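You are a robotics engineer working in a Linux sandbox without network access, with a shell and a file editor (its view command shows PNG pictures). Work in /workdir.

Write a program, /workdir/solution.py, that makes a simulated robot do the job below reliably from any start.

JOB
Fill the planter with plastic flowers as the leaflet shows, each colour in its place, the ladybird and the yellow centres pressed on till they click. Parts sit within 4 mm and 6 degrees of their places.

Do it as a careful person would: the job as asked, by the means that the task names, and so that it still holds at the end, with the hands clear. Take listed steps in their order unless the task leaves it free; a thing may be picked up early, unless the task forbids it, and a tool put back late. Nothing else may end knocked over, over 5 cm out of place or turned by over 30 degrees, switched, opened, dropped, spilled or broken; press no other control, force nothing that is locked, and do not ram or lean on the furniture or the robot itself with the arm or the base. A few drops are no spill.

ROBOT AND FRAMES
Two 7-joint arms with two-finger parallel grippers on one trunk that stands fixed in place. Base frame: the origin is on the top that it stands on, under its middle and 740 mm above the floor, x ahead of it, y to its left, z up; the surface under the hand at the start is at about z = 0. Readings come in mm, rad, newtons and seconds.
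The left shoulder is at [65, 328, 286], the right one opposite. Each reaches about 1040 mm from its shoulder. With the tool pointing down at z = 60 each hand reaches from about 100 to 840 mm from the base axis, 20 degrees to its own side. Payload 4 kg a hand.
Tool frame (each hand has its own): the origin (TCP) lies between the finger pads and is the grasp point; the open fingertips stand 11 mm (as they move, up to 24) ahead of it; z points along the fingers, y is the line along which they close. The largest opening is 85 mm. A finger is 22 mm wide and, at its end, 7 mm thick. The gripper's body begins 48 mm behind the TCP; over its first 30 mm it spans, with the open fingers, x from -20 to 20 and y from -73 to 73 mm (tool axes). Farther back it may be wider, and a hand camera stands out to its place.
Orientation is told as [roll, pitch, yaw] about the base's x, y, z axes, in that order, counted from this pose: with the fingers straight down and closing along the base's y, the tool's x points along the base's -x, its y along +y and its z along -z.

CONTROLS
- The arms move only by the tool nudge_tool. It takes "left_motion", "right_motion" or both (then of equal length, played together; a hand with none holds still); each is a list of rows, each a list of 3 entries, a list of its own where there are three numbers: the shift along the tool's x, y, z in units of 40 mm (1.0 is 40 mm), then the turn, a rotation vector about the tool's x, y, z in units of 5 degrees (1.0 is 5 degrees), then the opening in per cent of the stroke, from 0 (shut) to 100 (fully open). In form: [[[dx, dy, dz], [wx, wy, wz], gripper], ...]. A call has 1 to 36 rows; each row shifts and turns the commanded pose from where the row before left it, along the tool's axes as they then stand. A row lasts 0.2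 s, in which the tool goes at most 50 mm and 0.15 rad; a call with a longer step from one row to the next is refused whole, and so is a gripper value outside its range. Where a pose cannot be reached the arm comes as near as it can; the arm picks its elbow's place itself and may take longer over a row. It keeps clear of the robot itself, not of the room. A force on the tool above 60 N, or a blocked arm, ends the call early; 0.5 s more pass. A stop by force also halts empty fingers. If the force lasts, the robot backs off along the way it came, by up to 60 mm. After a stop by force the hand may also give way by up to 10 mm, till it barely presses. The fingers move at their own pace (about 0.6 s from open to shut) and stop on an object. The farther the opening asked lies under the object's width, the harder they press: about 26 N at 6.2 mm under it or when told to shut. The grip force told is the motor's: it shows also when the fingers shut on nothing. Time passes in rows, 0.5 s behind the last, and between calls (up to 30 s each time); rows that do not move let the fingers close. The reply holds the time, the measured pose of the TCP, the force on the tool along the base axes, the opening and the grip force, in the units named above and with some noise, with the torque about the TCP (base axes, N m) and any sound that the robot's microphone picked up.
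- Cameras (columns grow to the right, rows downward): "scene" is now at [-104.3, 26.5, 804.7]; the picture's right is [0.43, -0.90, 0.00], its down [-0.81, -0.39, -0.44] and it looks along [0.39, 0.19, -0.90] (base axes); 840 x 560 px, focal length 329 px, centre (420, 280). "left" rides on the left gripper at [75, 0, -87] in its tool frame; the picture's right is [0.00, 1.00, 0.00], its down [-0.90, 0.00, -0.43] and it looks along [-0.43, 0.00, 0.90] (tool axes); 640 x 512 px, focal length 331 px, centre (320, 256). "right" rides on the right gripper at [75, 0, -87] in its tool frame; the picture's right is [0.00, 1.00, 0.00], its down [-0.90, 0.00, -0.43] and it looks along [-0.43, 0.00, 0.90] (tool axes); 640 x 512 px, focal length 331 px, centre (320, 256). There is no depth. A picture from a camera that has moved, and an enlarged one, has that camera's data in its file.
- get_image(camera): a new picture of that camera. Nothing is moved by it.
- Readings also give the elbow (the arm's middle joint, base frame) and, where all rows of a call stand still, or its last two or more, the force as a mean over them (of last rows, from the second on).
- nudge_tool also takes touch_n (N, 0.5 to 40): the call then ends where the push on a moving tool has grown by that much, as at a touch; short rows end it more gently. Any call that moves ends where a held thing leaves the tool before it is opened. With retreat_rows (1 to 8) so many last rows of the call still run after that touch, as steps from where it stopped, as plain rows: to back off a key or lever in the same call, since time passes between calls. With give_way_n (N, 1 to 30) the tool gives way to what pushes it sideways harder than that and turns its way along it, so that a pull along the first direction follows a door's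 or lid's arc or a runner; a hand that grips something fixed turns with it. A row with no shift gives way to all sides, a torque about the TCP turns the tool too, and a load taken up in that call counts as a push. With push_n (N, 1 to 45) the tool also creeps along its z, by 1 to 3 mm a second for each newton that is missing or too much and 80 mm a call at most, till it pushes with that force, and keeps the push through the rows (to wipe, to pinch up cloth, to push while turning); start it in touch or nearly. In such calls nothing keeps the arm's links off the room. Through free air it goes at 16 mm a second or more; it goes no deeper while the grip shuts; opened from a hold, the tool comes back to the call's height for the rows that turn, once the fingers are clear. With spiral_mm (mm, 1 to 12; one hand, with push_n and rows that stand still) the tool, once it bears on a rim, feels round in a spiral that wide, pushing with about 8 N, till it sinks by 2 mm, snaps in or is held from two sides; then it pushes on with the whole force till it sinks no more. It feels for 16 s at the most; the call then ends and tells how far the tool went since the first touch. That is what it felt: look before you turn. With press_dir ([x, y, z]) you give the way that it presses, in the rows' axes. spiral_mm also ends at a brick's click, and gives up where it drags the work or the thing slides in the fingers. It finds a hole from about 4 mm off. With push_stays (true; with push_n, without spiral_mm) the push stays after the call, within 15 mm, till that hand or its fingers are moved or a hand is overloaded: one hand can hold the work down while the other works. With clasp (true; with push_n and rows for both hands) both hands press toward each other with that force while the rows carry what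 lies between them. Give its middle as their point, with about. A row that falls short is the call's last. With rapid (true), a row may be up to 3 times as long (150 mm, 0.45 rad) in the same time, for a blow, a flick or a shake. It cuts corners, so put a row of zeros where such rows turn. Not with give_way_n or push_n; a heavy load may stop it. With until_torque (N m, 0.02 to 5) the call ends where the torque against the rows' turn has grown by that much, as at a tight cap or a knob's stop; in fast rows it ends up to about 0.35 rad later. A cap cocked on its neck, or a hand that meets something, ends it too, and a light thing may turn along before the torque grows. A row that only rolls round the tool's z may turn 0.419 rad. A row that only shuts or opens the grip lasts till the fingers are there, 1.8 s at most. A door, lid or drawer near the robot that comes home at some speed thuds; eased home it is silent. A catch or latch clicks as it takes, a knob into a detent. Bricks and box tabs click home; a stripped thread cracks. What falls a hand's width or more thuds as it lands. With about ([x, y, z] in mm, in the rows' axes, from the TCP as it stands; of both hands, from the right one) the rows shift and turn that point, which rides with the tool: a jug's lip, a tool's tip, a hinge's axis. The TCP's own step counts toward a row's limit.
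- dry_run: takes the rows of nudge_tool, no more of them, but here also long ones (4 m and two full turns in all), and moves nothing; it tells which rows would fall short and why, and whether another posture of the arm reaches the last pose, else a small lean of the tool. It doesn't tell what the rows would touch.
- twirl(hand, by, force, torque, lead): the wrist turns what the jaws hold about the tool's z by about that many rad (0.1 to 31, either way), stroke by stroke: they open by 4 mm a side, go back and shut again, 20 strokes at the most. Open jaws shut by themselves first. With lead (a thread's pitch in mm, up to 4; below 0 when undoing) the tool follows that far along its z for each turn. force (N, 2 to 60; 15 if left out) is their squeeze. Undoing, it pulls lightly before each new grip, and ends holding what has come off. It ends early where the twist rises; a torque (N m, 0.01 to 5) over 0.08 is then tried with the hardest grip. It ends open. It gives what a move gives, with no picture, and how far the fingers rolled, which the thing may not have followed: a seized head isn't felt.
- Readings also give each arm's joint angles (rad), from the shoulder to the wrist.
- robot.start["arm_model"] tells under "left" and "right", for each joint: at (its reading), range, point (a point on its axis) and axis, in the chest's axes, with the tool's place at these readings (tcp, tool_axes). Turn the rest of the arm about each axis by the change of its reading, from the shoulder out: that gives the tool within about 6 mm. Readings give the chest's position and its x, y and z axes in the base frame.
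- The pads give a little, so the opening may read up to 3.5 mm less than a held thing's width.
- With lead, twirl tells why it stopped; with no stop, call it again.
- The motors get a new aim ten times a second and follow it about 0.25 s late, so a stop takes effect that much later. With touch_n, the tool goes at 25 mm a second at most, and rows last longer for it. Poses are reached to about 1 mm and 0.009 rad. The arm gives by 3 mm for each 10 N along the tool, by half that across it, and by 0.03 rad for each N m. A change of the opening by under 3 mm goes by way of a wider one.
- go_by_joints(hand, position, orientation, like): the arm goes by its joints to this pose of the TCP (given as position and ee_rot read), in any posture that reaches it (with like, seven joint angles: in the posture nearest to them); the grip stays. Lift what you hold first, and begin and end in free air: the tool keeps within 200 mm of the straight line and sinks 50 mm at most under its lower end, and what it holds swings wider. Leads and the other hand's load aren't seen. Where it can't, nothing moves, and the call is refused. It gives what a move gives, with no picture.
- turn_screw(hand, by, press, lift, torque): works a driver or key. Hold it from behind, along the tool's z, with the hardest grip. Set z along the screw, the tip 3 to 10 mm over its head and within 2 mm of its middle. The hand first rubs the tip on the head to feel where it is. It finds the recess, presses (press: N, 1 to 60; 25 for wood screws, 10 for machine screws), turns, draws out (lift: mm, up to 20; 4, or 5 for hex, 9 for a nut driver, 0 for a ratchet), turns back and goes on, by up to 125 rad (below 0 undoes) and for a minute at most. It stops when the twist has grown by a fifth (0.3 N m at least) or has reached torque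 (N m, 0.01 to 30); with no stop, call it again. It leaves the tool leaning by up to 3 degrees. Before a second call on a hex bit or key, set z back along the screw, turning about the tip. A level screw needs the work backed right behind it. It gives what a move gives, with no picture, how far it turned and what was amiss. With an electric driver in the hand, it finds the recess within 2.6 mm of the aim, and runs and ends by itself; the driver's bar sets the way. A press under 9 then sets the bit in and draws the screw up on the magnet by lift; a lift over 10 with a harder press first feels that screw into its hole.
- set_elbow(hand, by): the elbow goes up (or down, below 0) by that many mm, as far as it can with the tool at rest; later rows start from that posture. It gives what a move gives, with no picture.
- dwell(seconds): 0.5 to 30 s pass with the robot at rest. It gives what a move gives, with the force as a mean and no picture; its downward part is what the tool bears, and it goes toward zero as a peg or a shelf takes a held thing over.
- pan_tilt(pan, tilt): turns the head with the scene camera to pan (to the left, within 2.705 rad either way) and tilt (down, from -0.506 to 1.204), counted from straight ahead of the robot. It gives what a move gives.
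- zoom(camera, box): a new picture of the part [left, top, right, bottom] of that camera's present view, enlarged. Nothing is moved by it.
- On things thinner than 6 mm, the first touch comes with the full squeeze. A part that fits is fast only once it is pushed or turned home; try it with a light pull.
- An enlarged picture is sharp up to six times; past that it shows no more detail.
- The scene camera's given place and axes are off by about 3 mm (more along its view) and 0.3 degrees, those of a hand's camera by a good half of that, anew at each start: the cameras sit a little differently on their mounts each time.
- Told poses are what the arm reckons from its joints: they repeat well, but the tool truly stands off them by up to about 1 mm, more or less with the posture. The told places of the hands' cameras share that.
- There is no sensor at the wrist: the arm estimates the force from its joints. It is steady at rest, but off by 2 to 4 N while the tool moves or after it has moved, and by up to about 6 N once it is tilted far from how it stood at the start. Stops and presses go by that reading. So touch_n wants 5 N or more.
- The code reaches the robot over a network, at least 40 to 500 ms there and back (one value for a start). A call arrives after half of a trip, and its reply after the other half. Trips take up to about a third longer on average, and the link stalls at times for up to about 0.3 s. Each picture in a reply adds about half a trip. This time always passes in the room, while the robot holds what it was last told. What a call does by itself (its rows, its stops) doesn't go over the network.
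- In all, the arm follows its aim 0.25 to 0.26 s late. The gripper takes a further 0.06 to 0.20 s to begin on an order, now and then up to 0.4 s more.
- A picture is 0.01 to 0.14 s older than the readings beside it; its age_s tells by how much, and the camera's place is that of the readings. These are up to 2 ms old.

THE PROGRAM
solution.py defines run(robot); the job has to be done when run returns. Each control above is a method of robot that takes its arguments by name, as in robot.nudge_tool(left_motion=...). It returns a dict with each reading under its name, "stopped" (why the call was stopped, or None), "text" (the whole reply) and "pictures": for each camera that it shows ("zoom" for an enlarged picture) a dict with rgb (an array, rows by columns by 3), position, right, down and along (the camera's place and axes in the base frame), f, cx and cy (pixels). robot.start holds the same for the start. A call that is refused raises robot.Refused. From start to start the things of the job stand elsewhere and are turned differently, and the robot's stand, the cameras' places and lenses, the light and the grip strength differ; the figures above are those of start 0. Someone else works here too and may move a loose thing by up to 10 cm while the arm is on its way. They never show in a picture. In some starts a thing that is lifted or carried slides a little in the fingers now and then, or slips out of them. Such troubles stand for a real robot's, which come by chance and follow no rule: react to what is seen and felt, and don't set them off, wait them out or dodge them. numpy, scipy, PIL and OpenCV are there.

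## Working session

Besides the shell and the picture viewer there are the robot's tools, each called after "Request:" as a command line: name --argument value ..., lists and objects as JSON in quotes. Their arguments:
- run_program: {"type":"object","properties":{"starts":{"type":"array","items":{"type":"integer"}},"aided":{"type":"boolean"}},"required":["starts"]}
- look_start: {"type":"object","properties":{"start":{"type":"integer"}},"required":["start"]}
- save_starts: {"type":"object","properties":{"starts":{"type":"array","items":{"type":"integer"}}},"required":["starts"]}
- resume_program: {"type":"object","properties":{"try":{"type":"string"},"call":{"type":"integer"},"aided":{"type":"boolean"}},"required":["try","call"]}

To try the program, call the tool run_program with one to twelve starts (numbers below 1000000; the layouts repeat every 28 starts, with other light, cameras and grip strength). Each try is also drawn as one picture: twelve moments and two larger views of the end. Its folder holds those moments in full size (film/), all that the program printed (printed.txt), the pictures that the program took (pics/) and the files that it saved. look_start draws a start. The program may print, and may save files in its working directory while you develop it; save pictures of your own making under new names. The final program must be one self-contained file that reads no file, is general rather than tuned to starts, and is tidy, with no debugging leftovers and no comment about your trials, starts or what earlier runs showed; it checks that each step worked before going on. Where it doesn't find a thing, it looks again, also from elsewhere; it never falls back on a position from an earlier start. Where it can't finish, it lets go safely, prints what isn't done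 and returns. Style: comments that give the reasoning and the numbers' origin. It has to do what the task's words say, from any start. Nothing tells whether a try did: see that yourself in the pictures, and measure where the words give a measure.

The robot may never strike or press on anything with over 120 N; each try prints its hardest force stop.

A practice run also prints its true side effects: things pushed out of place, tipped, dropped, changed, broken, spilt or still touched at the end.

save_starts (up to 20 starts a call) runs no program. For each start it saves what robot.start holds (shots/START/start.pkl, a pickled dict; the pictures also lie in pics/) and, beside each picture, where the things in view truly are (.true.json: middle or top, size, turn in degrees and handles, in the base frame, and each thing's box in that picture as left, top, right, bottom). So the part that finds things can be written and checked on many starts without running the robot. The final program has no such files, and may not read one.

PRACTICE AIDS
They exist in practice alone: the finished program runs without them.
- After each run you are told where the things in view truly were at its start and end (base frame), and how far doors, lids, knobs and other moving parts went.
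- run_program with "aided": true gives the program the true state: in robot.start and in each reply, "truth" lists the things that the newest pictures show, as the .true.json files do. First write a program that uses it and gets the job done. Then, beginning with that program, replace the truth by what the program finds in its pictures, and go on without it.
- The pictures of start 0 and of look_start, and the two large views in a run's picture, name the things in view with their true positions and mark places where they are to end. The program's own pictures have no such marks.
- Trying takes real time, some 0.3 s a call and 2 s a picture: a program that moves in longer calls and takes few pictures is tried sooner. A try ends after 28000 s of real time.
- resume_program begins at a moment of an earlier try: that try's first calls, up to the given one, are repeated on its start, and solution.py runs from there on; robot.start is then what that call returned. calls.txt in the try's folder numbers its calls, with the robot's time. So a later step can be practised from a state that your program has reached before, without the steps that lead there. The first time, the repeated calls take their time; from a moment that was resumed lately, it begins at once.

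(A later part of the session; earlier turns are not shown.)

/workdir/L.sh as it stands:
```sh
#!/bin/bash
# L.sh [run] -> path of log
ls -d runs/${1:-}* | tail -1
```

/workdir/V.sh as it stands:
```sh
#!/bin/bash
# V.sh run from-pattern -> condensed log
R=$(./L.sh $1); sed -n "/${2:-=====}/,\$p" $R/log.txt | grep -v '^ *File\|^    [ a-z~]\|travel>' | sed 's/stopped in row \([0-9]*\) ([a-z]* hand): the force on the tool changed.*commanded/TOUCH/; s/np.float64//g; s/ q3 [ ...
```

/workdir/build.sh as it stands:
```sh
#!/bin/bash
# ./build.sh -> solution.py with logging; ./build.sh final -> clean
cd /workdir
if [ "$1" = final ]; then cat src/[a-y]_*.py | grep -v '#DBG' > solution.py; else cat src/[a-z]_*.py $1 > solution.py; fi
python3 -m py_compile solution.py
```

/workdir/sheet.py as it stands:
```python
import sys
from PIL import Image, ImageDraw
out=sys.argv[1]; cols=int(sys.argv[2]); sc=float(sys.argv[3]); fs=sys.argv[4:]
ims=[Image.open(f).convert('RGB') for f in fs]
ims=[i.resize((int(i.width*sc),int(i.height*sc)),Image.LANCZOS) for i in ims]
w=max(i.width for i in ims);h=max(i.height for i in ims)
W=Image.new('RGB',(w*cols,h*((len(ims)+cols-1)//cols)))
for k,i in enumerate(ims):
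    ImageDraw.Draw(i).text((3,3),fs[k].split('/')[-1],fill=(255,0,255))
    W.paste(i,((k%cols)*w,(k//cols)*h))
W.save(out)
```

```bash
cd /workdir && cat src/j_job.py
```

```text
# ---------------------------------------------------------------- the job

TOUCH = 7.0  # N; the force reading wanders by up to 4 N on the move
PRESSES = (10, 14, 19, 25)  # N; the gentlest that snaps a cap on leaves it least strained
# A part is corrected at about half of what the job allows (4 mm, 6 degrees).
HEIGHT_SLACK, TURN_SLACK = 3.0, math.radians(3)
ATTEMPTS = 14


class Job:
    def __init__(self, robot):
        self.arms = [Arm(robot, "left"), Arm(robot, "right")]
        self.table = Table(self.arms)
        self.pilot = Pilot(self.arms, self.table)
        self.scout = Scout(robot, self.pilot)
        self.setbacks = Setback, robot.Refused
        self.first_grip = self.first_fit = self.first_width = None

    def planner(self, seat, part):
        return Planner(self.arms, self.table, seat, part)

    # ------------------------------------------------------------ picking up

    def approach(self, seat, part):
        """Looks at the part and at what is round it from above."""
        hold, _ = self.planner(seat, part).best_hold(part)
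        arm = hold.arm if hold else min(self.arms, key=lambda a: norm(a.shoulder - part.middle()))
        yaw = yaw_of(hold.tool) if hold else bearing(part.middle() - arm.shoulder)
        if part.fallen:
            self.scout.examine(arm, part)
        self.pilot.hover(arm, carry(part.pose, part.kind.grasped.mean(axis=0)), yaw + math.pi)
        if is_upright(part.pose):
            self.scout.sight(arm, part, 14)
        self.scout.scan(arm, self.scout.look(arm))

    def drag(self, seat, part):
        """Draws a part out of a tight place, with the shut fingers pressing lightly on its top."""
        arm, tool, shift = self.planner(seat, part).best_drag(part)
        log('DRAG', arm.name, np.degrees(arm.polar(tool)[3:]).round(), shift)  #DBG
        arm.set_opening(0)
        self.pilot.travel(arm, shifted(tool, UP * 10))
        arm.slide(shifted(tool, UP * -4), 1.0, touch_n=TOUCH)
        arm.slide(shifted(arm.aim, shift), 4.0, push_n=TOUCH, press_dir=(-tool[2, :3]).tolist())
        part.pose, part.fallen = shifted(part.pose, shift), True
        arm.aim = pose_of(arm.pose[:3, 3], tool[:3, :3])
        arm.move(shifted(arm.aim, UP * 40), 10.0)

    def grasp(self, seat, part):
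        """Closes the fingers on the part where it is. Returns the arm."""
        kind = part.kind
        hold, cost = self.planner(seat, part).best_hold(part)
        if hold is None:
            if not seat.filled:
                self.drag(seat, part)
            raise Setback("the fingers could not get at it")
        arm, tool, width = hold
        log('choose', hold.arm.name, np.degrees(hold.arm.polar(hold.tool)[3:]).round(), 'cost %.1f' % cost)  #DBG
        part.failed.append(hold)
        grip = inverse(tool) @ part.pose
        fingers = carry(tool, hand_points(round(width + GAP)))[:, 2].min()
        hover = UP * (carry(part.pose, kind.corners)[:, 2].max() - fingers + 18)
        arm.set_opening(width + GAP)
        self.pilot.travel(arm, shifted(tool, hover))
        if is_upright(part.pose) and not seat.filled:
            self.scout.sight(arm, part, 8)
            tool = part.pose @ inverse(grip)
            arm.move(shifted(tool, hover))
        if not arm.slide(tool, 5.0, touch_n=TOUCH) and arm.pose[2, 3] > tool[2, 3] + 2:
            raise Setback("the fingers met something")
        arm.set_opening(0)
        if abs(arm.width + 1 - width) > 4.5:
            arm.set_opening(width + GAP)
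            part.fallen = True
            raise Setback("the fingers did not get hold of it")
        part.failed.pop()
        if part in self.table.parts:
            self.table.parts.remove(part)
        arm.part, arm.grip = part, inverse(arm.pose) @ part.pose
        arm.grip[1, 3] = grip[1, 3]  # the closing fingers centre it
        log('grip', arm.grip[:3, 3], arm.width)  #DBG
        self.first_grip, self.first_fit, self.first_width = arm.grip, arm.grip, arm.width
        if kind not in STEMS:
            # The closing fingers may turn it, but they do not lift or tip it.
            self.first_fit, _ = self.fit_in_hand(arm)
            spin = yaw_of(inverse(arm.grip) @ self.first_fit) if is_upright(part.pose) else 0.0
            arm.grip = self.first_grip = arm.grip @ upright([0, 0, 0], spin)
            arm.grip[1, 3] = self.first_fit[1, 3]
        return arm

    def fit_in_hand(self, arm):
        """The held part's pose in the tool's frame, as the hand camera shows it."""
        kind = arm.part.kind
        view = self.scout.look(arm, carry(arm.pose @ self.first_grip, kind.corners), 10)
        guess = view.tool @ self.first_grip
        closing, axis = view.tool[:3, 1], guess[:3, 2]
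        axes = np.column_stack([np.cross(closing, axis), closing, axis])
        doubt = [0.3, 0.5, 4, 0.01, 0.06, 0] if kind in STEMS else [1, 0.5, 2, 0.01, 0.06, 0.15]
        fits = []
        for spin in (0, 0.25, -0.25, 0.5, -0.5) if kind.folds > 1 else [0]:
            fits.append(refine([view], kind, guess @ upright([0, 0, 0], spin), doubt, reach=6.0,
                               axes=axes, pivot=UP * kind.grasped[:, 2].mean()))
            if fits[-1][1] > 0.9:
                break
        pose, share = max(fits, key=lambda result: result[1])
        if kind is LADYBIRD:
            pose, _ = face_ladybird(view, pose)
        colour = "greenish" if kind in STEMS else arm.part.colour
        log('   fill %.2f' % filled_share(view, kind.pieces, pose, colour))  #DBG
        log_fit('hold', view, kind, pose, share)  #DBG
        return inverse(view.tool) @ pose, share

    def check_hold(self, arm):
        """Follows the part if it slides in the fingers; returns how far it has since the last
        check. Only the change from the first picture counts, so errors of the model cancel."""
        if arm.has_dropped():
            raise Setback("it slipped out of the fingers")
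        kind = arm.part.kind
        seen, share = self.fit_in_hand(arm)
        if share < kind.trust or abs(arm.width - self.first_width) > 3.5:
            arm.part.fallen = True
            raise Setback("it is no longer between the pads")
        before, arm.grip = arm.grip, seen @ inverse(self.first_fit) @ self.first_grip
        slid = np.linalg.norm(carry(arm.grip, kind.corners) - carry(before, kind.corners), axis=1)
        change = inverse(self.first_grip) @ arm.grip
        log('   in hand', pp(change), 'slid %.1f share %.2f' % (slid.max(), share), arm.width)  #DBG
        # A turn about its own axis leaves it held as well as before.
        if kind not in STEMS and norm(change[:3, 3]) + 20 * tilt_of(change) > 6:
            arm.part.fallen = True
            raise Setback("it has slid too far in the fingers")
        return slid.max()

    # ------------------------------------------------------------ setting down

    def release(self, arm):
        part, arm.part = arm.part, None
        part.pose = arm.pose @ arm.grip
        arm.set_opening(arm.width + GAP)
        return part

    def unload(self, arm):
        """Sets down what the hand holds, or looks for it if it has slipped out."""
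        if arm.part and arm.stopped:
            arm.rest(3)  # lets emptied fingers close
        if arm.has_dropped():
            self.scout.lost = self.release(arm)
            log('DROPPED', pp(self.scout.lost.pose))  #DBG
            if apart(self.scout.lost.pose, self.table.planter) < 220:
                self.doubt_turns()
            self.pilot.hover(arm, self.scout.lost.middle() * [1, 1, 0], yaw_of(arm.pose) + math.pi, 300)
            arm.set_opening(STROKE)
            self.scout.scan(arm, self.scout.look(arm))
        elif arm.part:
            seat = next((seat for seat in self.table.seats if not seat.filled), self.table.seats[0])
            tool, rest = self.planner(seat, arm.part).best_rest(arm)
            log('SET DOWN', pp(rest), np.degrees(arm.polar(tool)[3:]).round())  #DBG
            self.pilot.travel(arm, shifted(tool, UP * 20))
            arm.slide(shifted(tool, UP * -0.5), 2.5, touch_n=TOUCH)
            part = self.release(arm)
            part.fallen |= not is_upright(part.pose)
            part.pose = rest
            self.table.enter(part)
            arm.move(shifted(arm.aim, UP * 60), 10.0)

    # ------------------------------------------------------------ fitting

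    def sight_seat(self, arm, seat):
        """Where the hole, the peg or the stem's tip is, seen past the part in the hand."""
        planter = self.table.planter
        entry = carry(planter @ seat.place, UP * seat.depth)
        view = self.scout.look(arm, entry, 20)
        view.hide(seat.kind.pieces, view.tool @ arm.grip)
        if seat.kind in STEMS:
            place = spot_dark(view, HOLE, carry(planter, HOLES[seat.hole]), 9)
            log_fit('hole', view, HOLE, upright(entry if place is None else place), place is not None)  #DBG
        elif seat.kind is LADYBIRD:
            place = spot_dark(view, PEG, carry(planter, PEG_AT), 9)
            log_fit('peg', view, PEG, upright(entry if place is None else place), place is not None)  #DBG
        else:
            # A stem leans by up to a degree in its hole, so only its top tells where to aim.
            stem = seat.stem
            above = stem.height - (6 if seat.kind is CENTRE else 26)
            pose, _ = locate(view, view.colour("greenish"), stem.pieces,
                             upright(entry - UP * stem.height), 9, grain=0.8, above=above)
            pose, share = refine([view], stem, pose, [2, 2, 0, 0, 0, 0], reach=1.5,
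                                 above=max(above, stem.height - 12), spacing=0.4)
            log_fit('tip', view, stem, pose, share)  #DBG
            place = pose[:3, 3] if share > TRUST else None
        if place is None:
            raise Setback("its seat cannot be made out")
        return np.array([*place[:2], entry[2] - seat.depth])

    def seated_tool(self, arm, seat, yaw):
        """The tool's pose with the part that it holds in its seat."""
        return self.table.planter @ seat.place @ upright([0, 0, 0], yaw) @ inverse(arm.grip)

    def put(self, arm, seat):
        """Carries the part to its seat, aims it by sight and pushes it home. Returns False,
        still holding it, if it cannot be seated as it is held."""
        seen_from = None
        for _ in range(4):
            planner = self.planner(seat, arm.part)
            if seen_from is None:
                cost, yaw = planner.at_seat(arm, arm.grip, arm.width)
            tool = planner.viewpoint(arm, self.seated_tool(arm, seat, yaw))
            if cost == np.inf or tool is None:
                return False
            if seen_from is not None and apart(tool, seen_from) < 10:
                break
            planter = self.table.planter
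            lift = max(OVER_FLOWERS - seat.kind.bottom(tool @ arm.grip), 0)
            self.pilot.travel(arm, shifted(tool, UP * lift))
            self.check_hold(arm)
            self.scout.track_planter(arm)
            moved = np.abs(carry(planter, HOLES) - carry(self.table.planter, HOLES)).max() > 10
            seen_from = None if moved else tool
        else:
            raise Setback("the planter does not stay where it is")
        seat.failed.append(Hold(arm, tool, arm.width))
        arm.move(tool)
        offset = self.sight_seat(arm, seat) - (self.table.planter @ seat.place)[:3, 3]
        for _ in range(3):
            home = shifted(self.seated_tool(arm, seat, yaw), offset)
            if apart(home, arm.pose) > 10:  # across first, then down between the flowers
                arm.move(shifted(home, UP * (arm.aim[2, 3] - home[2, 3])))
            arm.settle(shifted(home, UP * (seat.depth + 6)), arm.grip[:3, 3])
            if self.check_hold(arm) < 1.0:
                break
        self.push_home(arm, seat, home[2, 3])
        seat.failed.pop()
        return True

    def push_home(self, arm, seat, height):
        """Lowers the tool to this height, feeling for the way in, and lets go there."""
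        def short():
            return arm.pose[2, 3] - height

        def press(force, **options):
            arm.rest(4, push_n=force, press_dir=(-arm.pose[2, :3]).tolist(), **options)
            arm.aim = pose_of(arm.pose[:3, 3], arm.aim[:3, :3])
            log('pressed', force, options, 'short %.1f' % short(), arm.sounds)  #DBG

        def snapped():
            return arm.sounds.rfind("snap") > arm.sounds.rfind("pop")

        arm.sounds = "snap" * seat.home
        # A touch on the lead-in eases once the part has slid down it, so it is simply tried again.
        for _ in range(3):
            arm.slide(shifted(arm.aim, UP * (height - 1 - arm.aim[2, 3])), 2.5, touch_n=TOUCH)
            log('lowered: short %.1f' % short(), arm.sounds, 'touch' * bool(arm.stopped), (arm.pose[:3, :3].T @ ((arm.pose - arm.aim)[:3, 3] * [1, 1, 0])).round(1), (arm.force @ arm.pose[:3, :3]).round(1))  #DBG
            if short() < HEIGHT_SLACK or arm.has_dropped():
                break
        else:
            press(8, spiral_mm=4)
            arm.slide(shifted(arm.aim, UP * (-1 - short())), 2.5, touch_n=TOUCH)
            if short() > HEIGHT_SLACK + 1.5 and not snapped():
                arm.move(shifted(arm.aim, UP * (seat.depth + 25 - short())), 5.0)
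                seat.filled = seat.home = False
                raise Setback("it would not go in")
        for force in PRESSES if seat.kind in SNAPS else ():
            if not snapped() and not arm.has_dropped():
                press(force)
        self.release(arm)
        seat.filled, seat.home = True, seat.kind not in SNAPS or snapped()
        arm.move(shifted(arm.aim, UP * {COLLAR: 20, TALL: 70, SHORT: 70}.get(seat.kind, 45)), 10.0)

    def inspect(self, arm, seat):
        """Measures the seated part from where the hand is, and returns it."""
        table = self.table
        kind, goal = seat.kind, table.planter @ seat.place
        view = self.scout.look(arm, carry(goal, kind.corners), 14)
        if kind in (COLLAR, HEAD):
            view.hide([lathe([(4.5, kind.height), (4.5, seat.depth)])], goal)
        for other in table.seats:
            if other.filled and other.place[2, 3] >= seat.place[2, 3] + kind.height:
                view.hidden |= view.cover(other.kind.pieces, table.planter @ other.place, 2)
        pose, trust = spot(view, kind, seat.colour, goal, 9)
        log_fit('placed', view, kind, pose, trust)  #DBG
        log('   off', pp(inverse(goal) @ pose), 'trust %.2f' % trust)  #DBG
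        if trust < kind.trust:
            seat.unseen += 1
            if seat.unseen % 3 == 0:  # it has been sought from both sides
                later = table.seats[table.seats.index(seat) + 1:]
                if any(other.filled and other.hole == seat.hole for other in later):
                    seat.attempts = ATTEMPTS  # it cannot have left, so it is only hidden
                else:
                    seat.filled = seat.home = False
                    self.scout.lost = Part(kind, seat.colour, goal)
            raise Setback("it is not to be seen in its seat")
        twist = wrap(yaw_of(pose) - yaw_of(goal), 2 * math.pi / kind.folds) if kind.folds else 0.0
        seat.unseen, seat.checked = 0, seat.home and abs(twist) < TURN_SLACK
        return Part(kind, seat.colour, pose)

    def correct(self, seat, part):
        """Grips the part again in its seat, turns it true and pushes it home."""
        log('CORRECT', seat)  #DBG
        arm = self.grasp(seat, part)
        tools = [self.seated_tool(arm, seat, yaw) for yaw in seat.kind.alike()]
        tool = min(tools, key=lambda pose: norm(pose[:3, :3] - arm.pose[:3, :3]))
        if seat.kind.folds:
            arm.slide(shifted(tool, (arm.pose @ arm.grip - tool @ arm.grip)[:3, 3]))
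        self.push_home(arm, seat, tool[2, 3])
        return arm

    # ------------------------------------------------------------ the whole job

    def attempt(self, seat):
        """One go at the seat, from whatever state the last one left."""
        for arm in self.arms:
            self.unload(arm)
        if seat.filled:
            top = carry(self.table.planter @ seat.place, UP * seat.kind.height)
            arm = min(self.arms, key=lambda a: (not a.calibrated,
                                                norm(a.shoulder - top) + 250 * a.parked))
            yaw = yaw_of(self.table.planter) + math.pi * (seat.unseen + 0.5)
            self.pilot.hover(arm, top, yaw, 120, aside=70 * (seat.kind is COLLAR))
            arm.set_opening(STROKE)
            self.scout.track_planter(arm)
        else:
            part = self.scout.find(seat)
            self.approach(seat, part)
            arm = self.grasp(seat, part)
            arm.move(shifted(arm.aim, UP * (55 if part.kind in STEMS else 30)), 12.0)
            if not ((is_upright(part.pose) or part.kind in STEMS) and self.put(arm, seat)):
                return  # the next attempt sets it down where it can be gripped better
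        part = self.inspect(arm, seat)
        if not seat.checked:
            self.inspect(self.correct(seat, part), seat)

    def prepare(self):
        """Finds the kit and calibrates the hand cameras. Returns whether the work can begin."""
        for _ in range(4):
            try:
                if not any(arm.parked for arm in self.arms):
                    self.scout.clear_view()
                self.scout.survey()
                log_table(self)  #DBG
                for arm in self.arms:
                    if not arm.calibrated:
                        self.scout.calibrate(arm)
                break
            except self.setbacks as setback:
                print(f"Getting ready: {setback}.")
                self.arms.reverse()  # one arm's trouble must not hold up the other
        return self.table.planter is not None and any(arm.calibrated for arm in self.arms)

    def work_through(self):
        """Always works on the first seat that is not known to be right. It stops at one that
        stays empty, since the later steps build on the earlier ones."""
        while True:
            seat = next((seat for seat in self.table.seats
                         if not seat.checked and (seat.attempts < ATTEMPTS or not seat.home)), None)
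            if seat is None or seat.attempts >= ATTEMPTS:
                return
            seat.attempts += 1
            log('=====', seat, seat.attempts, 'cpu %.0f real %.0f' % (time.process_time(), time.time() - T0))  #DBG
            try:
                self.attempt(seat)
            except self.setbacks as setback:
                print(f"The {seat}: {setback}.")

    def doubt_turns(self):
        """Collars and heads sit loose on their stems, so a knock may have turned them."""
        for seat in self.table.seats:
            if seat.kind.folds:
                seat.checked = False

    def finish(self):
        """Sets down anything still held, takes the hands clear and tells what is left."""
        for arm, _ in itertools.product(self.arms, range(3)):
            try:
                self.unload(arm)
                self.pilot.park(arm)
            except self.setbacks as setback:
                print(f"Clearing the {arm.name} hand: {setback}.")
        left = [str(seat) for seat in self.table.seats if not seat.checked]
        if left or not self.table.seats:
            print("Not done:", ", ".join(left) or "the whole kit")
        else:
            print("The planter is finished.")
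        log_end(self)  #DBG


def run(robot):
    job = Job(robot)
    if job.prepare():
        job.work_through()
        if all(seat.home for seat in job.table.seats):
            job.doubt_turns()
            job.work_through()
    job.finish()
```

```bash
cd /workdir && ./build.sh && ls runs | tail -5 && df -h . | tail -1
```

```text
016_start1
017_start1
017_start17
017_start2
017_start4
/dev/vda        252G  2.7G   79G   4% /
```

Request:
run_program --starts '[3,17]' --aided true

```text
start 3: the program ran to its end; ended at 1515 s after 1019 calls; force stops 0; side effects: none; picture: runs/018_start3/film.png
truly, at the start (base frame, mm): marbled planter middle [162.0, 118.0, 24.0], turned -97.0 degrees; tall stem middle [500.0, -209.0, 78.0], turned -90.0 degrees; flower head middle [356.0, 323.0, 6.0], turned -115.0 degrees; leaf collar middle [261.0, 445.0, 7.0], turned 162.0 degrees; short stem middle [500.0, -301.0, 58.0], turned -90.0 degrees; flower head middle [610.0, 315.0, 6.0], turned 26.0 degrees; tall stem middle [500.0, -255.0, 78.0], turned -90.0 degrees; flower head middle [484.0, 403.0, 6.0], turned -30.0 degrees; leaf collar middle [280.0, 38.0, 7.0], turned -169.0 degrees; short stem middle [500.0, -163.0, 58.0], turned -90.0 degrees; flower head middle [271.0, 259.0, 6.0], turned 175.0 degrees; tall stem middle [500.0, -347.0, 78.0], turned -90.0 degrees; flower head middle [326.0, 153.0, 6.0], turned -116.0 degrees; leaf collar middle [593.0, 409.0, 7.0], turned -42.0 degrees; flower centre middle [476.0, -72.0, 7.0], turned -20.0 degrees; flower centre middle [340.0, -198.0, 7.0], turned -63.0 degrees
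truly, at the end (base frame, mm): marbled planter middle [164.0, 119.0, 24.0], turned -97.0 degrees; tall stem middle [189.0, 237.0, 84.0], turned 9.0 degrees; flower head middle [187.0, 236.0, 143.0], turned -169.0 degrees; leaf collar middle [174.0, 118.0, 77.0], turned 83.0 degrees; short stem middle [167.0, 58.0, 64.0], turned 8.0 degrees; flower head middle [180.0, 176.0, 103.0], turned -168.0 degrees; tall stem middle [174.0, 118.0, 84.0], turned -37.0 degrees; flower head middle [177.0, 117.0, 143.0], turned -25.0 degrees; leaf collar middle [188.0, 236.0, 77.0], turned -97.0 degrees; short stem middle [181.0, 177.0, 64.0], turned -171.0 degrees; flower head middle [168.0, 56.0, 103.0], turned -97.0 degrees; tall stem middle [160.0, -2.0, 84.0], turned -70.0 degrees; flower head middle [160.0, -4.0, 143.0], turned -97.0 degrees; leaf collar middle [161.0, -2.0, 77.0], turned 83.0 degrees; flower centre middle [160.0, -2.0, 156.0], turned 34.0 degrees; flower centre middle [174.0, 118.0, 156.0], turned -70.0 degrees
Not done: teal leaf collar of flower 5

start 17: the program ran to its end; ended at 1507 s after 1052 calls; force stops 0; side effects: none; picture: runs/018_start17/film.png
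truly, at the start (base frame, mm): marbled planter middle [183.0, 549.0, 24.0], turned -154.0 degrees; tall stem middle [486.0, 266.0, 78.0], turned -85.0 degrees; flower head middle [642.0, 823.0, 6.0], turned -35.0 degrees; leaf collar middle [295.0, 371.0, 7.0], turned -113.0 degrees; short stem middle [494.0, 174.0, 58.0], turned -85.0 degrees; flower head middle [494.0, 532.0, 6.0], turned 154.0 degrees; tall stem middle [490.0, 220.0, 78.0], turned -85.0 degrees; flower head middle [190.0, 720.0, 6.0], turned 66.0 degrees; leaf collar middle [425.0, 685.0, 7.0], turned -159.0 degrees; short stem middle [482.0, 312.0, 58.0], turned -85.0 degrees; flower head middle [419.0, 839.0, 6.0], turned -133.0 degrees; tall stem middle [498.0, 129.0, 78.0], turned -85.0 degrees; flower head middle [317.0, 869.0, 6.0], turned 78.0 degrees; leaf collar middle [104.0, 766.0, 7.0], turned -54.0 degrees; flower centre middle [174.0, 342.0, 7.0], turned 155.0 degrees; flower centre middle [166.0, 179.0, 7.0], turned 101.0 degrees
truly, at the end (base frame, mm): marbled planter middle [182.0, 548.0, 24.0], turned -154.0 degrees; tall stem middle [294.0, 592.0, 84.0], turned 90.0 degrees; flower head middle [295.0, 590.0, 143.0], turned -82.0 degrees; leaf collar middle [294.0, 592.0, 77.0], turned -154.0 degrees; flower head middle [243.0, 565.0, 103.0], turned -10.0 degrees; tall stem middle [186.0, 539.0, 84.0], turned -14.0 degrees; flower head middle [187.0, 541.0, 143.0], turned 63.0 degrees; leaf collar middle [78.0, 487.0, 77.0], turned 26.0 degrees; short stem middle [240.0, 565.0, 64.0], turned -89.0 degrees; flower head middle [131.0, 511.0, 103.0], turned -153.0 degrees; tall stem middle [79.0, 487.0, 84.0], turned -15.0 degrees; flower head middle [77.0, 488.0, 143.0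], turned 133.0 degrees; leaf collar middle [186.0, 539.0, 77.0], turned 26.0 degrees; flower centre middle [133.0, 513.0, 116.0], turned -89.0 degrees; flower centre middle [240.0, 565.0, 116.0], turned 119.0 degrees; flower centre middle [186.0, 539.0, 156.0], turned -144.0 degrees
The planter is finished.
```

```bash
cd /workdir; for s in 3 17; do grep 'PRINT\|DROPPED\|corner\|real time\|CORRECT' runs/018_start$s/log.txt | uniq -c; done; python3 sheet.py pics/a.png 2 1 runs/018_start3/end.jpg runs/018_start17/end.jpg
```

```text
      1 corner [  788. -1100.] [[  -72. -1100.]] [[788. 588.]]
      1 PRINT The red ladybird: it is no longer where it was seen.
      2 PRINT The teal leaf collar of flower 3: it would not go in.
      1 PRINT The yellow centre of flower 2: it is no longer between the pads.
      1 PRINT The yellow centre of flower 1: the right arm did not arrive (stopped in row 6 (right hand): the held thing left the tool; the commanded pose is now the measured one).
      1 DROPPED [462.71 101.92 182.34] yaw -0.0 tilt 0.3
      1 PRINT The purple head of flower 3: the left arm did not arrive (stopped in row 2 (left hand): the held thing left the tool; the commanded pose is now the measured one).
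      1 DROPPED [482.02 401.57  34.5 ] yaw -29.1 tilt 0.1
      1 PRINT The red ladybird: it is not to be seen in its seat.
     13 PRINT The teal leaf collar of flower 5: there is no clear way.
      1 PRINT Not done: teal leaf collar of flower 5
      1 real time 1290.0128021240234
      1 corner [ 804. -704.] [[ -64. -772.]] [[ 804. 1096.]]
      1 PRINT The teal leaf collar of flower 3: the left arm did not arrive (stopped in row 6 (left hand): the held thing left the tool; the commanded pose is now the measured one).
      1 DROPPED [103.17 767.08 176.72] yaw -53.1 tilt 0.2
      1 PRINT The teal leaf collar of flower 5: it would not go in.
      1 PRINT The white head of flower 2: the planter does not stay where it is.
      2 PRINT The white head of flower 2: it is no longer where it was seen.
      1 PRINT The planter is finished.
      1 real time 1348.222939491272
```

View /workdir/pics/a.png

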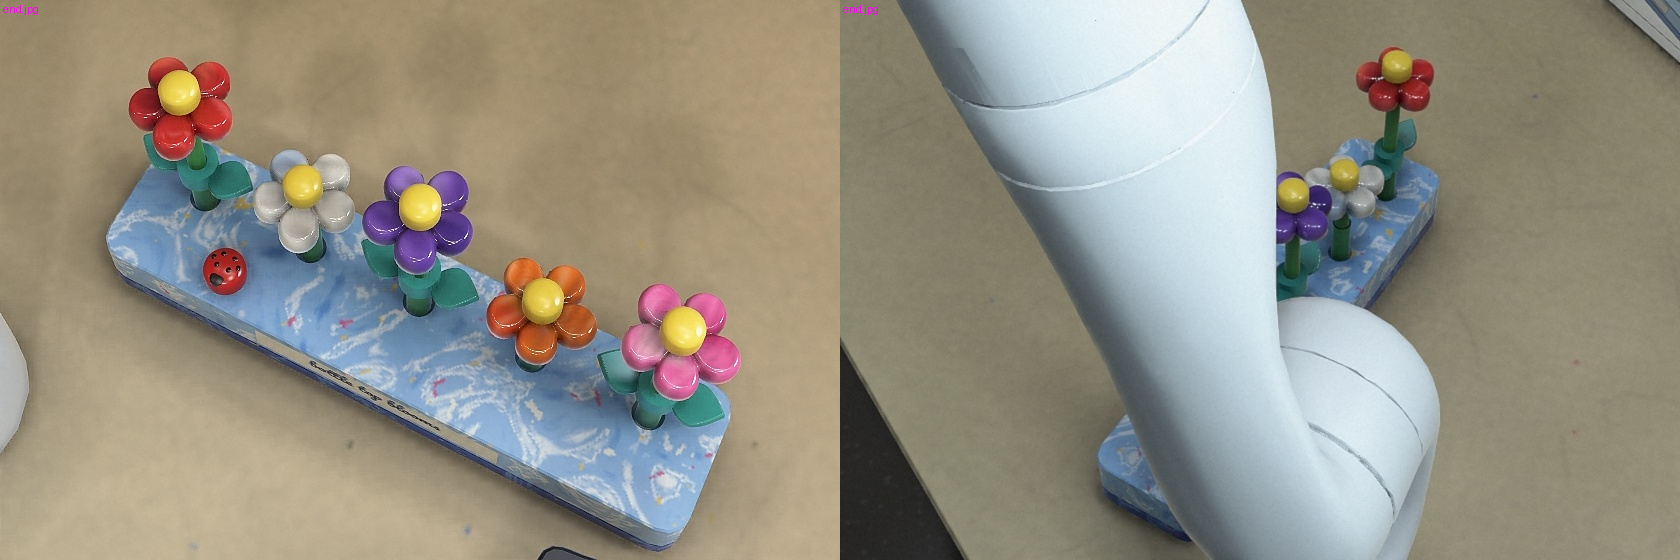

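View /workdir/runs/018_start17/film.png

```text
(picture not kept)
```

```bash
cd /workdir && ./V.sh 018_start3 '=====' | grep -v '^  \. ' | grep -v '^#.*planter' | awk '/===== teal leaf collar of flower 3 1/,/===== teal leaf collar of flower 5 1/' | head -90
```

```text
===== teal leaf collar of flower 3 1 cpu 61 real 438
#101 sight leaf collar [261.46 444.52   0.03] yaw -17.6 tilt 0.0 share 0.99
choose left [-39. -10.] cost 22.2
#102 sight leaf collar [261.5 444.6  -0.7] yaw -17.5 tilt 0.0 share 1.00
grip [ 3.16  0.   27.37] 20.0
   fill 0.92
#103 hold leaf collar [262.08 444.16   0.33] yaw -17.7 tilt 1.0 share 1.00
===== teal leaf collar of flower 3 2 cpu 63 real 462
SET DOWN [275.99  51.99   0.02] yaw -60.0 tilt 0.1 [ -7. -10.]
#104 sight leaf collar [275.39  53.27  -0.04] yaw -59.8 tilt 0.1 share 0.99
choose right [71. 15.] cost 6.0
#105 sight leaf collar [275.69  53.63  -0.02] yaw -59.8 tilt 0.1 share 0.99
grip [ 5.66 -0.01 30.14] 20.5
   fill 0.88
#106 hold leaf collar [276.11  54.92   0.26] yaw -60.7 tilt 1.5 share 0.98
   fill 0.88
#107 hold leaf collar [134.05  85.11 181.62] yaw -96.5 tilt 0.3 share 0.99
   in hand [ 0.3  -0.02 -0.45] yaw 0.3 tilt 1.2 slid 1.2 share 0.99 20.5
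#109 tip tall stem [175.07 117.7   12.  ] yaw 0.0 tilt 0.0 share 1.00
   fill 0.92
#110 hold leaf collar [176.28 119.22 161.94] yaw -96.8 tilt 1.6 share 0.98
   in hand [ 0.32 -0.02 -0.51] yaw 0.3 tilt 1.3 slid 0.1 share 0.98 20.5
lowered: short 66.3  touch [1.  0.3 0.3] [ 0.1 -0.3 -0.2]
lowered: short 66.3  touch [1.  0.4 0.3] [ 1.3 -0.2 -1.2]
lowered: short 66.3  touch [ 1.3 -0.1  0.4] [ 0.5  0.6 -1. ]
pressed 8 {'spiral_mm': 4} short 66.0 
PRINT The teal leaf collar of flower 3: it would not go in.
===== teal leaf collar of flower 3 3 cpu 66 real 554
SET DOWN [276.    52.02   0.03] yaw 179.6 tilt 0.0 [-73.  17.]
#111 sight leaf collar [278.43  52.    -0.04] yaw 179.6 tilt 0.0 share 0.97
choose left [65. 15.] cost 6.4
#112 sight leaf collar [278.53  51.86  -0.03] yaw 179.6 tilt 0.0 share 0.98
grip [ 4.87 -0.02 30.4 ] 20.5
   fill 0.87
#113 hold leaf collar [278.65  51.79   0.23] yaw 179.7 tilt 1.3 share 0.98
   fill 0.88
#114 hold leaf collar [207.64  74.54 181.81] yaw -96.8 tilt 0.0 share 0.99
   in hand [ 0.2   0.   -0.42] yaw -0.1 tilt 0.8 slid 1.1 share 0.99 20.5
#116 tip tall stem [174.96 117.71  12.  ] yaw 0.0 tilt 0.0 share 1.00
   fill 0.90
#117 hold leaf collar [175.56 116.86 162.48] yaw -97.0 tilt 1.2 share 0.98
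   in hand [ 0.27 -0.   -0.46] yaw -0.2 tilt 1.0 slid 0.1 share 0.98 20.5
lowered: short 66.4  touch [0.  0.7 0. ] [ 0.5 -0.4 -2.2]
lowered: short 66.3  touch [-0.3  0.1 -0.1] [ 0.9 -0.6 -2.7]
lowered: short 66.4  touch [-0.   0.3 -0. ] [ 1.1 -0.3 -2.1]
pressed 8 {'spiral_mm': 4} short 65.9 
PRINT The teal leaf collar of flower 3: it would not go in.
===== teal leaf collar of flower 3 4 cpu 70 real 636
SET DOWN [276.    52.01   0.02] yaw 180.0 tilt 0.0 [67. 16.]
#118 sight leaf collar [276.58  52.04  -0.08] yaw 180.0 tilt 0.0 share 0.99
choose left [66. 15.] cost 12.4
#119 sight leaf collar [276.21  51.77  -0.05] yaw -180.0 tilt 0.0 share 0.97
grip [ 4.89 -0.01 30.04] 20.5
   fill 0.87
#120 hold leaf collar [277.    51.67   0.22] yaw -179.5 tilt 1.6 share 0.97
   fill 0.88
#121 hold leaf collar [208.41  73.93 182.04] yaw -97.0 tilt 0.0 share 0.99
   in hand [ 0.34  0.02 -0.65] yaw -0.1 tilt 0.0 slid 1.7 share 0.99 20.5
#123 tip tall stem [175.26 117.5   12.  ] yaw 0.0 tilt 0.0 share 1.00
   fill 0.90
#124 hold leaf collar [175.84 117.21 162.25] yaw -97.0 tilt 1.6 share 0.99
   in hand [ 0.36  0.03 -0.62] yaw -0.3 tilt 0.0 slid 0.1 share 0.99 20.5
lowered: short -0.7  touch [-0.9 -0.3 -0.3] [ 0.9 -0.4 -2.5]
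#125 placed leaf collar [174.89 117.77  69.98] yaw -96.9 tilt 0.0 share 1.00
   off [ 0.12 -0.62 -0.02] yaw -0.0 tilt 0.0 trust 1.00
===== teal leaf collar of flower 5 1 cpu 74 real 688
```

```bash
cd /workdir && grep '=====' runs/018_start3/log.txt | cut -c1-80 | tr '\n' ';' ; echo; grep -c . runs/018_start3/calls.txt; awk '{print $3}' runs/018_start3/calls.txt | sort | uniq -c | sort -rn | head; head -3 runs/018_start3/calls.txt
```

```text
===== red ladybird 1 cpu 27 real 139;===== red ladybird 2 cpu 30 real 157;===== green short stem of flower 2 1 cpu 38 real 211;===== green short stem of flower 4 1 cpu 42 real 258;===== green tall stem of flower 1 1 cpu 46 real 295;===== green tall stem of flower 3 1 cpu 50 real 334;===== green tall stem of flower 5 1 cpu 54 real 367;===== teal leaf collar of flower 1 1 cpu 57 real 401;===== teal leaf collar of flower 3 1 cpu 61 real 438;===== teal leaf collar of flower 3 2 cpu 63 real 462;===== teal leaf collar of flower 3 3 cpu 66 real 554;===== teal leaf collar of flower 3 4 cpu 70 real 636;===== teal leaf collar of flower 5 1 cpu 74 real 688;===== white head of flower 2 1 cpu 77 real 732;===== yellow centre of flower 2 1 cpu 81 real 774;===== yellow centre of flower 2 2 cpu 83 real 800;===== yellow centre of flower 2 3 cpu 88 real 833;===== orange head of flower 4 1 cpu 98 real 884;===== yellow centre of flower 4 1 cpu 102 real 913;===== red head of flower 1 1 cpu 106 real 939;===== yellow centre of flower 1 1 cpu 113 real 987;===== yellow centre of flower 1 2 cpu 115 real 1003;===== purple head of flower 3 1 cpu 122 real 1059;===== purple head of flower 3 2 cpu 124 real 1079;===== yellow centre of flower 3 1 cpu 132 real 1128;===== pink head of flower 5 1 cpu 135 real 1153;===== yellow centre of flower 5 1 cpu 139 real 1185;=====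 red ladybird 3 cpu 142 real 1218;===== red ladybird 4 cpu 143 real 1224;===== teal leaf collar of flower 1 2 cpu 143 real 1231;===== teal leaf collar of flower 3 5 cpu 144 real 1235;===== teal leaf collar of flower 5 2 cpu 144 real 1239;===== teal leaf collar of flower 5 3 cpu 145 real 1240;===== teal leaf collar of flower 5 4 cpu 147 real 1241;===== teal leaf collar of flower 5 5 cpu 148 real 1242;===== teal leaf collar of flower 5 6 cpu 149 real 1243;===== teal leaf collar of flower 5 7 cpu 150 real 1245;===== teal leaf collar of flower 5 8 cpu 151 real 1246;===== teal leaf collar of flower 5 9 cpu 152 real 1247;===== teal leaf collar of flower 5 10 cpu 153 real 1248;===== teal leaf collar of flower 5 11 cpu 154 real 1249;===== teal leaf collar of flower 5 12 cpu 155 real 1250;===== teal leaf collar of flower 5 13 cpu 156 real 1251;===== teal leaf collar of flower 5 14 cpu 157 real 1252;===== white head of flower 2 2 cpu 158 real 1252;===== orange head of flower 4 2 cpu 158 real 1261;===== red head of flower 1 2 cpu 159 real 1265;===== purple head of flower 3 3 cpu 160 real 1271;===== pink head of flower 5 2 cpu 161 real 1275;
1019
   1019 s
1 1.8 s nudge_tool
2 3.2 s nudge_tool
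3 4.3 s pan_tilt
```

```bash
cd /workdir && awk '/^#110 /,/===== teal leaf collar of flower 3 3/' runs/018_start3/log.txt | cut -c1-420; awk '/^#117 /,/===== teal leaf collar of flower 3 4/' runs/018_start3/log.txt | cut -c1-420; grep -h 'lowered\|pressed\|=====' runs/018_start17/log.txt runs/018_start3/log.txt | grep -v 'flower 5 [0-9]* cpu 1[45]' | cut -c1-75 | sed 's/cpu.*//' | tr '\n' ' ' | sed 's/=====/\n/g' | grep low
```

```text
#110 hold leaf collar [176.28 119.22 161.94] yaw -96.8 tilt 1.6 share 0.98
   in hand [ 0.32 -0.02 -0.51] yaw 0.3 tilt 1.3 slid 0.1 share 0.98 20.5
  . r 561.6 attempt>put>push_home [173.3, 105.4, 164.1] [0.005, 0.288, -1.681] F [-0.3, 0.1, 0.2] w 20.5 33.3 q3 -0.049 stopped in row 13 (right hand): the force on the tool changed by as much as was asked; the commanded pose now  
lowered: short 66.3  touch [1.  0.3 0.3] [ 0.1 -0.3 -0.2]
  . r 562.9 attempt>put>push_home [173.4, 105.4, 164.1] [0.005, 0.288, -1.681] F [-0.1, 0.9, 1.5] w 20.5 33.4 q3 -0.051 stopped in row 4 (right hand): the force on the tool changed by as much as was asked; the commanded pose now l 
lowered: short 66.3  touch [1.  0.4 0.3] [ 1.3 -0.2 -1.2]
  . r 564.3 attempt>put>push_home [172.9, 105.8, 164.1] [0.005, 0.288, -1.681] F [0.6, 0.1, 1.1] w 20.5 33.7 q3 -0.052 stopped in row 4 (right hand): the force on the tool changed by as much as was asked; the commanded pose now l 
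lowered: short 66.3  touch [ 1.3 -0.1  0.4] [ 0.5  0.6 -1. ]
  . r 581.5 put>push_home>press>rest [173.4, 104.9, 163.8] [0.007, 0.293, -1.677] F [-0.8, -0.1, 9.4] w 20.5 33.7 q3 -0.072  
pressed 8 {'spiral_mm': 4} short 66.0 
  . r 582.8 attempt>put>push_home [174.2, 104.2, 164.0] [0.009, 0.293, -1.677] F [-1.2, -0.3, 2.5] w 20.5 34.1 q3 -0.072 stopped in row 4 (right hand): the force on the tool changed by as much as was asked; the commanded pose now l 
  . r 585.2 put>push_home>move [172.8, 103.4, 209.2] [0.005, 0.286, -1.677] F [-0.6, 0.9, -0.4] w 20.5 33.9 q3 -0.08  
PRINT The teal leaf collar of flower 3: it would not go in.
===== teal leaf collar of flower 3 3 cpu 66 real 554
#117 hold leaf collar [175.56 116.86 162.48] yaw -97.0 tilt 1.2 share 0.98
   in hand [ 0.27 -0.   -0.46] yaw -0.2 tilt 1.0 slid 0.1 share 0.98 20.5
  . l 663.0 attempt>put>push_home [173.5, 104.4, 164.6] [0.004, 0.286, -1.691] F [-0.4, -0.1, 2.2] w 20.5 34.2 q3 -0.009 stopped in row 12 (left hand): the force on the tool changed by as much as was asked; the commanded pose now l 
lowered: short 66.4  touch [0.  0.7 0. ] [ 0.5 -0.4 -2.2]
  . l 664.1 attempt>put>push_home [172.9, 104.1, 164.5] [0.004, 0.286, -1.691] F [-0.6, 0.2, 2.9] w 20.5 33.8 q3 -0.009 stopped in row 3 (left hand): the force on the tool changed by as much as was asked; the commanded pose now li 
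lowered: short 66.3  touch [-0.3  0.1 -0.1] [ 0.9 -0.6 -2.7]
  . l 665.3 attempt>put>push_home [173.1, 104.4, 164.6] [0.004, 0.286, -1.691] F [-0.3, 0.5, 2.3] w 20.5 33.9 q3 -0.009 stopped in row 3 (left hand): the force on the tool changed by as much as was asked; the commanded pose now li 
lowered: short 66.4  touch [-0.   0.3 -0. ] [ 1.1 -0.3 -2.1]
  . l 682.2 put>push_home>press>rest [174.4, 103.2, 164.1] [0.0, 0.285, -1.716] F [0.1, 0.7, 9.4] w 20.5 33.9 q3 -0.012  
pressed 8 {'spiral_mm': 4} short 65.9 
  . l 683.4 attempt>put>push_home [174.7, 103.6, 164.3] [0.0, 0.283, -1.698] F [-1.0, -0.1, 2.4] w 20.5 33.5 q3 -0.009 stopped in row 3 (left hand): the force on the tool changed by as much as was asked; the commanded pose now li 
  . l 685.8 put>push_home>move [173.7, 104.2, 209.4] [0.0, 0.282, -1.689] F [0.4, -0.4, -0.1] w 20.5 33.8 q3 -0.01  
PRINT The teal leaf collar of flower 3: it would not go in.
===== teal leaf collar of flower 3 4 cpu 70 real 636
 red ladybird 1  lowered: short 0.5  snap  [ 0.2 -0.5  0. ] [-0.4 -2.1 -4. ] 
 green short stem of flower 2 1  lowered: short 0.7  touch [-0.9 -0.2 -0. ] [1.3 0.  0.1] 
 green short stem of flower 4 1  
 green short stem of flower 4 2  
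 green short stem of flower 4 3  
 green short stem of flower 4 4  lowered: short 0.8  touch [-0.6 -0.2  0.1] [-1.1  0.6 -1.6] 
 green tall stem of flower 1 1  lowered: short 23.6  touch [-0.5 -0.3  0. ] [-0.6 -0.1  0.3] lowered: short 22.9  touch [-0.3 -0.6  0. ] [ 0.5 -0.1  1. ] lowered: short -0.8   [-0.3 -0.3  0. ] [-1.3 -0.1 -1.3] 
 green tall stem of flower 3 1  lowered: short -1.2   [-0.3 -0.5 -0. ] [-0.8  1.1 -0.3] 
 green tall stem of flower 5 1  lowered: short 0.5  touch [-0.3  0.1  0.1] [-0.2  0.  -0.5] 
 teal leaf collar of flower 1 1  lowered: short -0.6   [ 1.1  0.2 -0.3] [-0.8  0.2 -2. ] 
 teal leaf collar of flower 3 1  
 teal leaf collar of flower 3 2  
 teal leaf collar of flower 3 3  lowered: short -0.6   [0.9 1.  0.2] [ 1.  -0.6 -3.9] 
 teal leaf collar of flower 5 1  lowered: short 66.3  touch [0.  0.2 0. ] [-0.6 -0.  -0.4] lowered: short 66.3  touch [-0.3  0.5 -0.1] [-0.8  0.2  0.7] lowered: short 66.3  touch [-0.8  0.3 -0.3] [-0.6  0.6  0.4] pressed 8 {'spiral_mm': 4} short 65.9  
 teal leaf collar of flower 5 2  lowered: short 66.3  touch [-0.5  0.1 -0.2] [ 0.1  0.3 -0.9] lowered: short 65.7  touch [-0.6  0.3 -0.2] [-0.8  0.2  0.1] lowered: short -0.1   [-1.   0.2 -0.4] [-0.   0.7 -1. ] 
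 white head of flower 2 1  
 white head of flower 2 2  
 white head of flower 2 3  
 white head of flower 2 4  lowered: short 1.3  touch [ 0.6 -0.9  0. ] [ 0.6  0.7 -0.9] 
 yellow centre of flower 2 1  lowered: short -0.2  snap  [ 0.1  0.3 -0.1] [-2.2 -0.2 -3.1] 
 orange head of flower 4 1  lowered: short 22.7  touch [ 0.4 -0.3 -0.1] [1.6 0.5 1.6] lowered: short 3.6  touch [-0.2 -0.1  0. ] [ 0.6 -0.5  0.5] lowered: short 3.5  touch [ 0.3  0.2 -0. ] [ 0.8 -0.1 -0. ] pressed 8 {'spiral_mm': 4} short 2.6  
 yellow centre of flower 4 1  lowered: short -0.2  snap  [ 0.5 -0.1 -0.3] [-1.6  1.  -3.2] 
 red head of flower 1 1  lowered: short 1.5   [-0.   0.6  0. ] [-1.5 -0.6 -5.7] 
 yellow centre of flower 1 1  lowered: short -0.2  snap  [-0.1 -0.4  0. ] [ 0.5  1.  -2.2] 
 purple head of flower 3 1  lowered: short 1.4   [0.  0.9 0. ] [ 1.2 -0.1 -5.6] 
 yellow centre of flower 3 1  lowered: short 0.1  snap  [ 0.1 -0.3 -0. ] [-0.5  0.8 -2.1] 
 pink head of flower 5 1  lowered: short 2.7  touch [-0.1  0.1  0. ] [-0.7  0.8 -1.8] 
 yellow centre of flower 5 1  lowered: short 0.5  snap  [ 0.2  0.2 -0. ] [-0.4  0.7 -5.5] 
 teal leaf collar of flower 1 2  
 teal leaf collar of flower 3 4  
 teal leaf collar of flower 5 3  
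 white head of flower 2 5  
 orange head of flower 4 2  
 red head of flower 1 2  
 purple head of flower 3 2  
 pink head of flower 5 2  
 red ladybird 2  lowered: short 0.2  snap  [0.7 0.3 0. ] [ 2.7  0.  -2.3] 
 green short stem of flower 2 1  lowered: short 23.1  touch [-0.7  0.4 -0. ] [ 0.  -0.2 -0. ] lowered: short 23.5  touch [-0.3 -0.1 -0. ] [0.  0.4 0.3] lowered: short 23.4  touch [-0.4 -0.1 -0. ] [0.1 0.6 0.3] pressed 8 {'spiral_mm': 4} short -2.6  
 green short stem of flower 4 1  lowered: short 22.7  touch [-0.9 -0.2  0. ] [-1.6  0.7 -0.2] lowered: short 22.8  touch [-0.4 -0.2  0. ] [-0.6  0.2 -0.1] lowered: short 22.7  touch [-0.8  0.3 -0. ] [-0.6  0.3 -0. ] pressed 8 {'spiral_mm': 4} short -3.0  
 green tall stem of flower 1 1  lowered: short 23.9  touch [-1.1  0.3  0. ] [-0.9  0.2  0.1] lowered: short 24.1  touch [-0.6  0.1  0. ] [-0.6  0.8  0.2] lowered: short 23.9  touch [-0.7  0.1  0. ] [-0.8  0.3  0.2] pressed 8 {'spiral_mm': 4} short -2.0  
 green tall stem of flower 3 1  lowered: short 23.6  touch [-0.6 -0.4 -0. ] [-0.6 -0.3 -0.6] lowered: short 24.1  touch [ 0.1 -0.4 -0. ] [-0.2  1.3 -1.3] lowered: short -1.7   [-0.3 -0.1 -0. ] [-0.9  0.4 -0.4] 
 green tall stem of flower 5 1  lowered: short -1.2   [-0.2  0.1 -0. ] [ 0.4 -0.6  1.2] 
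 teal leaf collar of flower 1 1  lowered: short -0.8   [ 0.7 -0.4 -0.2] [ 2.   0.1 -1.5] 
 teal leaf collar of flower 3 1  
 teal leaf collar of flower 3 2  lowered: short 66.3  touch [1.  0.3 0.3] [ 0.1 -0.3 -0.2] lowered: short 66.3  touch [1.  0.4 0.3] [ 1.3 -0.2 -1.2] lowered: short 66.3  touch [ 1.3 -0.1  0.4] [ 0.5  0.6 -1. ] pressed 8 {'spiral_mm': 4} short 66.0  
 teal leaf collar of flower 3 3  lowered: short 66.4  touch [0.  0.7 0. ] [ 0.5 -0.4 -2.2] lowered: short 66.3  touch [-0.3  0.1 -0.1] [ 0.9 -0.6 -2.7] lowered: short 66.4  touch [-0.   0.3 -0. ] [ 1.1 -0.3 -2.1] pressed 8 {'spiral_mm': 4} short 65.9  
 teal leaf collar of flower 3 4  lowered: short -0.7  touch [-0.9 -0.3 -0.3] [ 0.9 -0.4 -2.5] 
 teal leaf collar of flower 5 1  lowered: short -0.3   [ 0.7 -0.3 -0.2] [-0.7 -0.8 -3.1] 
 white head of flower 2 1  lowered: short 1.4  touch [ 0.  -0.9 -0. ] [-0.3 -0.8 -2.2] 
 yellow centre of flower 2 1  
 yellow centre of flower 2 2  
 yellow centre of flower 2 3  lowered: short 0.5  snap  [-0.1 -0.6 -0. ] [ 1.3 -1.5 -2.3] 
 orange head of flower 4 1  lowered: short 0.1   [0.1 0.1 0. ] [-0.4 -0.1 -3.3] 
 yellow centre of flower 4 1  lowered: short 0.2  snap  [ 0.1  0.3 -0. ] [-0.  -0.3 -1.5] 
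 red head of flower 1 1  lowered: short 1.5   [-0.2 -0.4 -0. ] [ 1.3 -0.7 -2.4] 
 yellow centre of flower 1 1  
 yellow centre of flower 1 2  lowered: short 0.3  snap  [-0.  -0.3  0. ] [ 0.3 -1.2 -2. ] 
 purple head of flower 3 1  
 purple head of flower 3 2  lowered: short 1.3  touch [-0.1  0.5  0. ] [ 0.9  0.3 -1.9] 
 yellow centre of flower 3 1  lowered: short -0.0  snap  [ 0.1  0.1 -0. ] [-0.4  0.7 -2.4] 
 pink head of flower 5 1  lowered: short 1.6  touch [0.4 0.  0. ] [-0.1  0.2 -2.1] 
 yellow centre of flower 5 1  lowered: short 0.3  snap  [-0.1  0.2  0. ] [ 1.7  1.3 -4.1] 
 teal leaf collar of flower 1 2  
 teal leaf collar of flower 3 5  
 white head of flower 2 2  
 orange head of flower 4 2  
 red head of flower 1 2  
 purple head of flower 3 3  
 pink head of flower 5 2  
```

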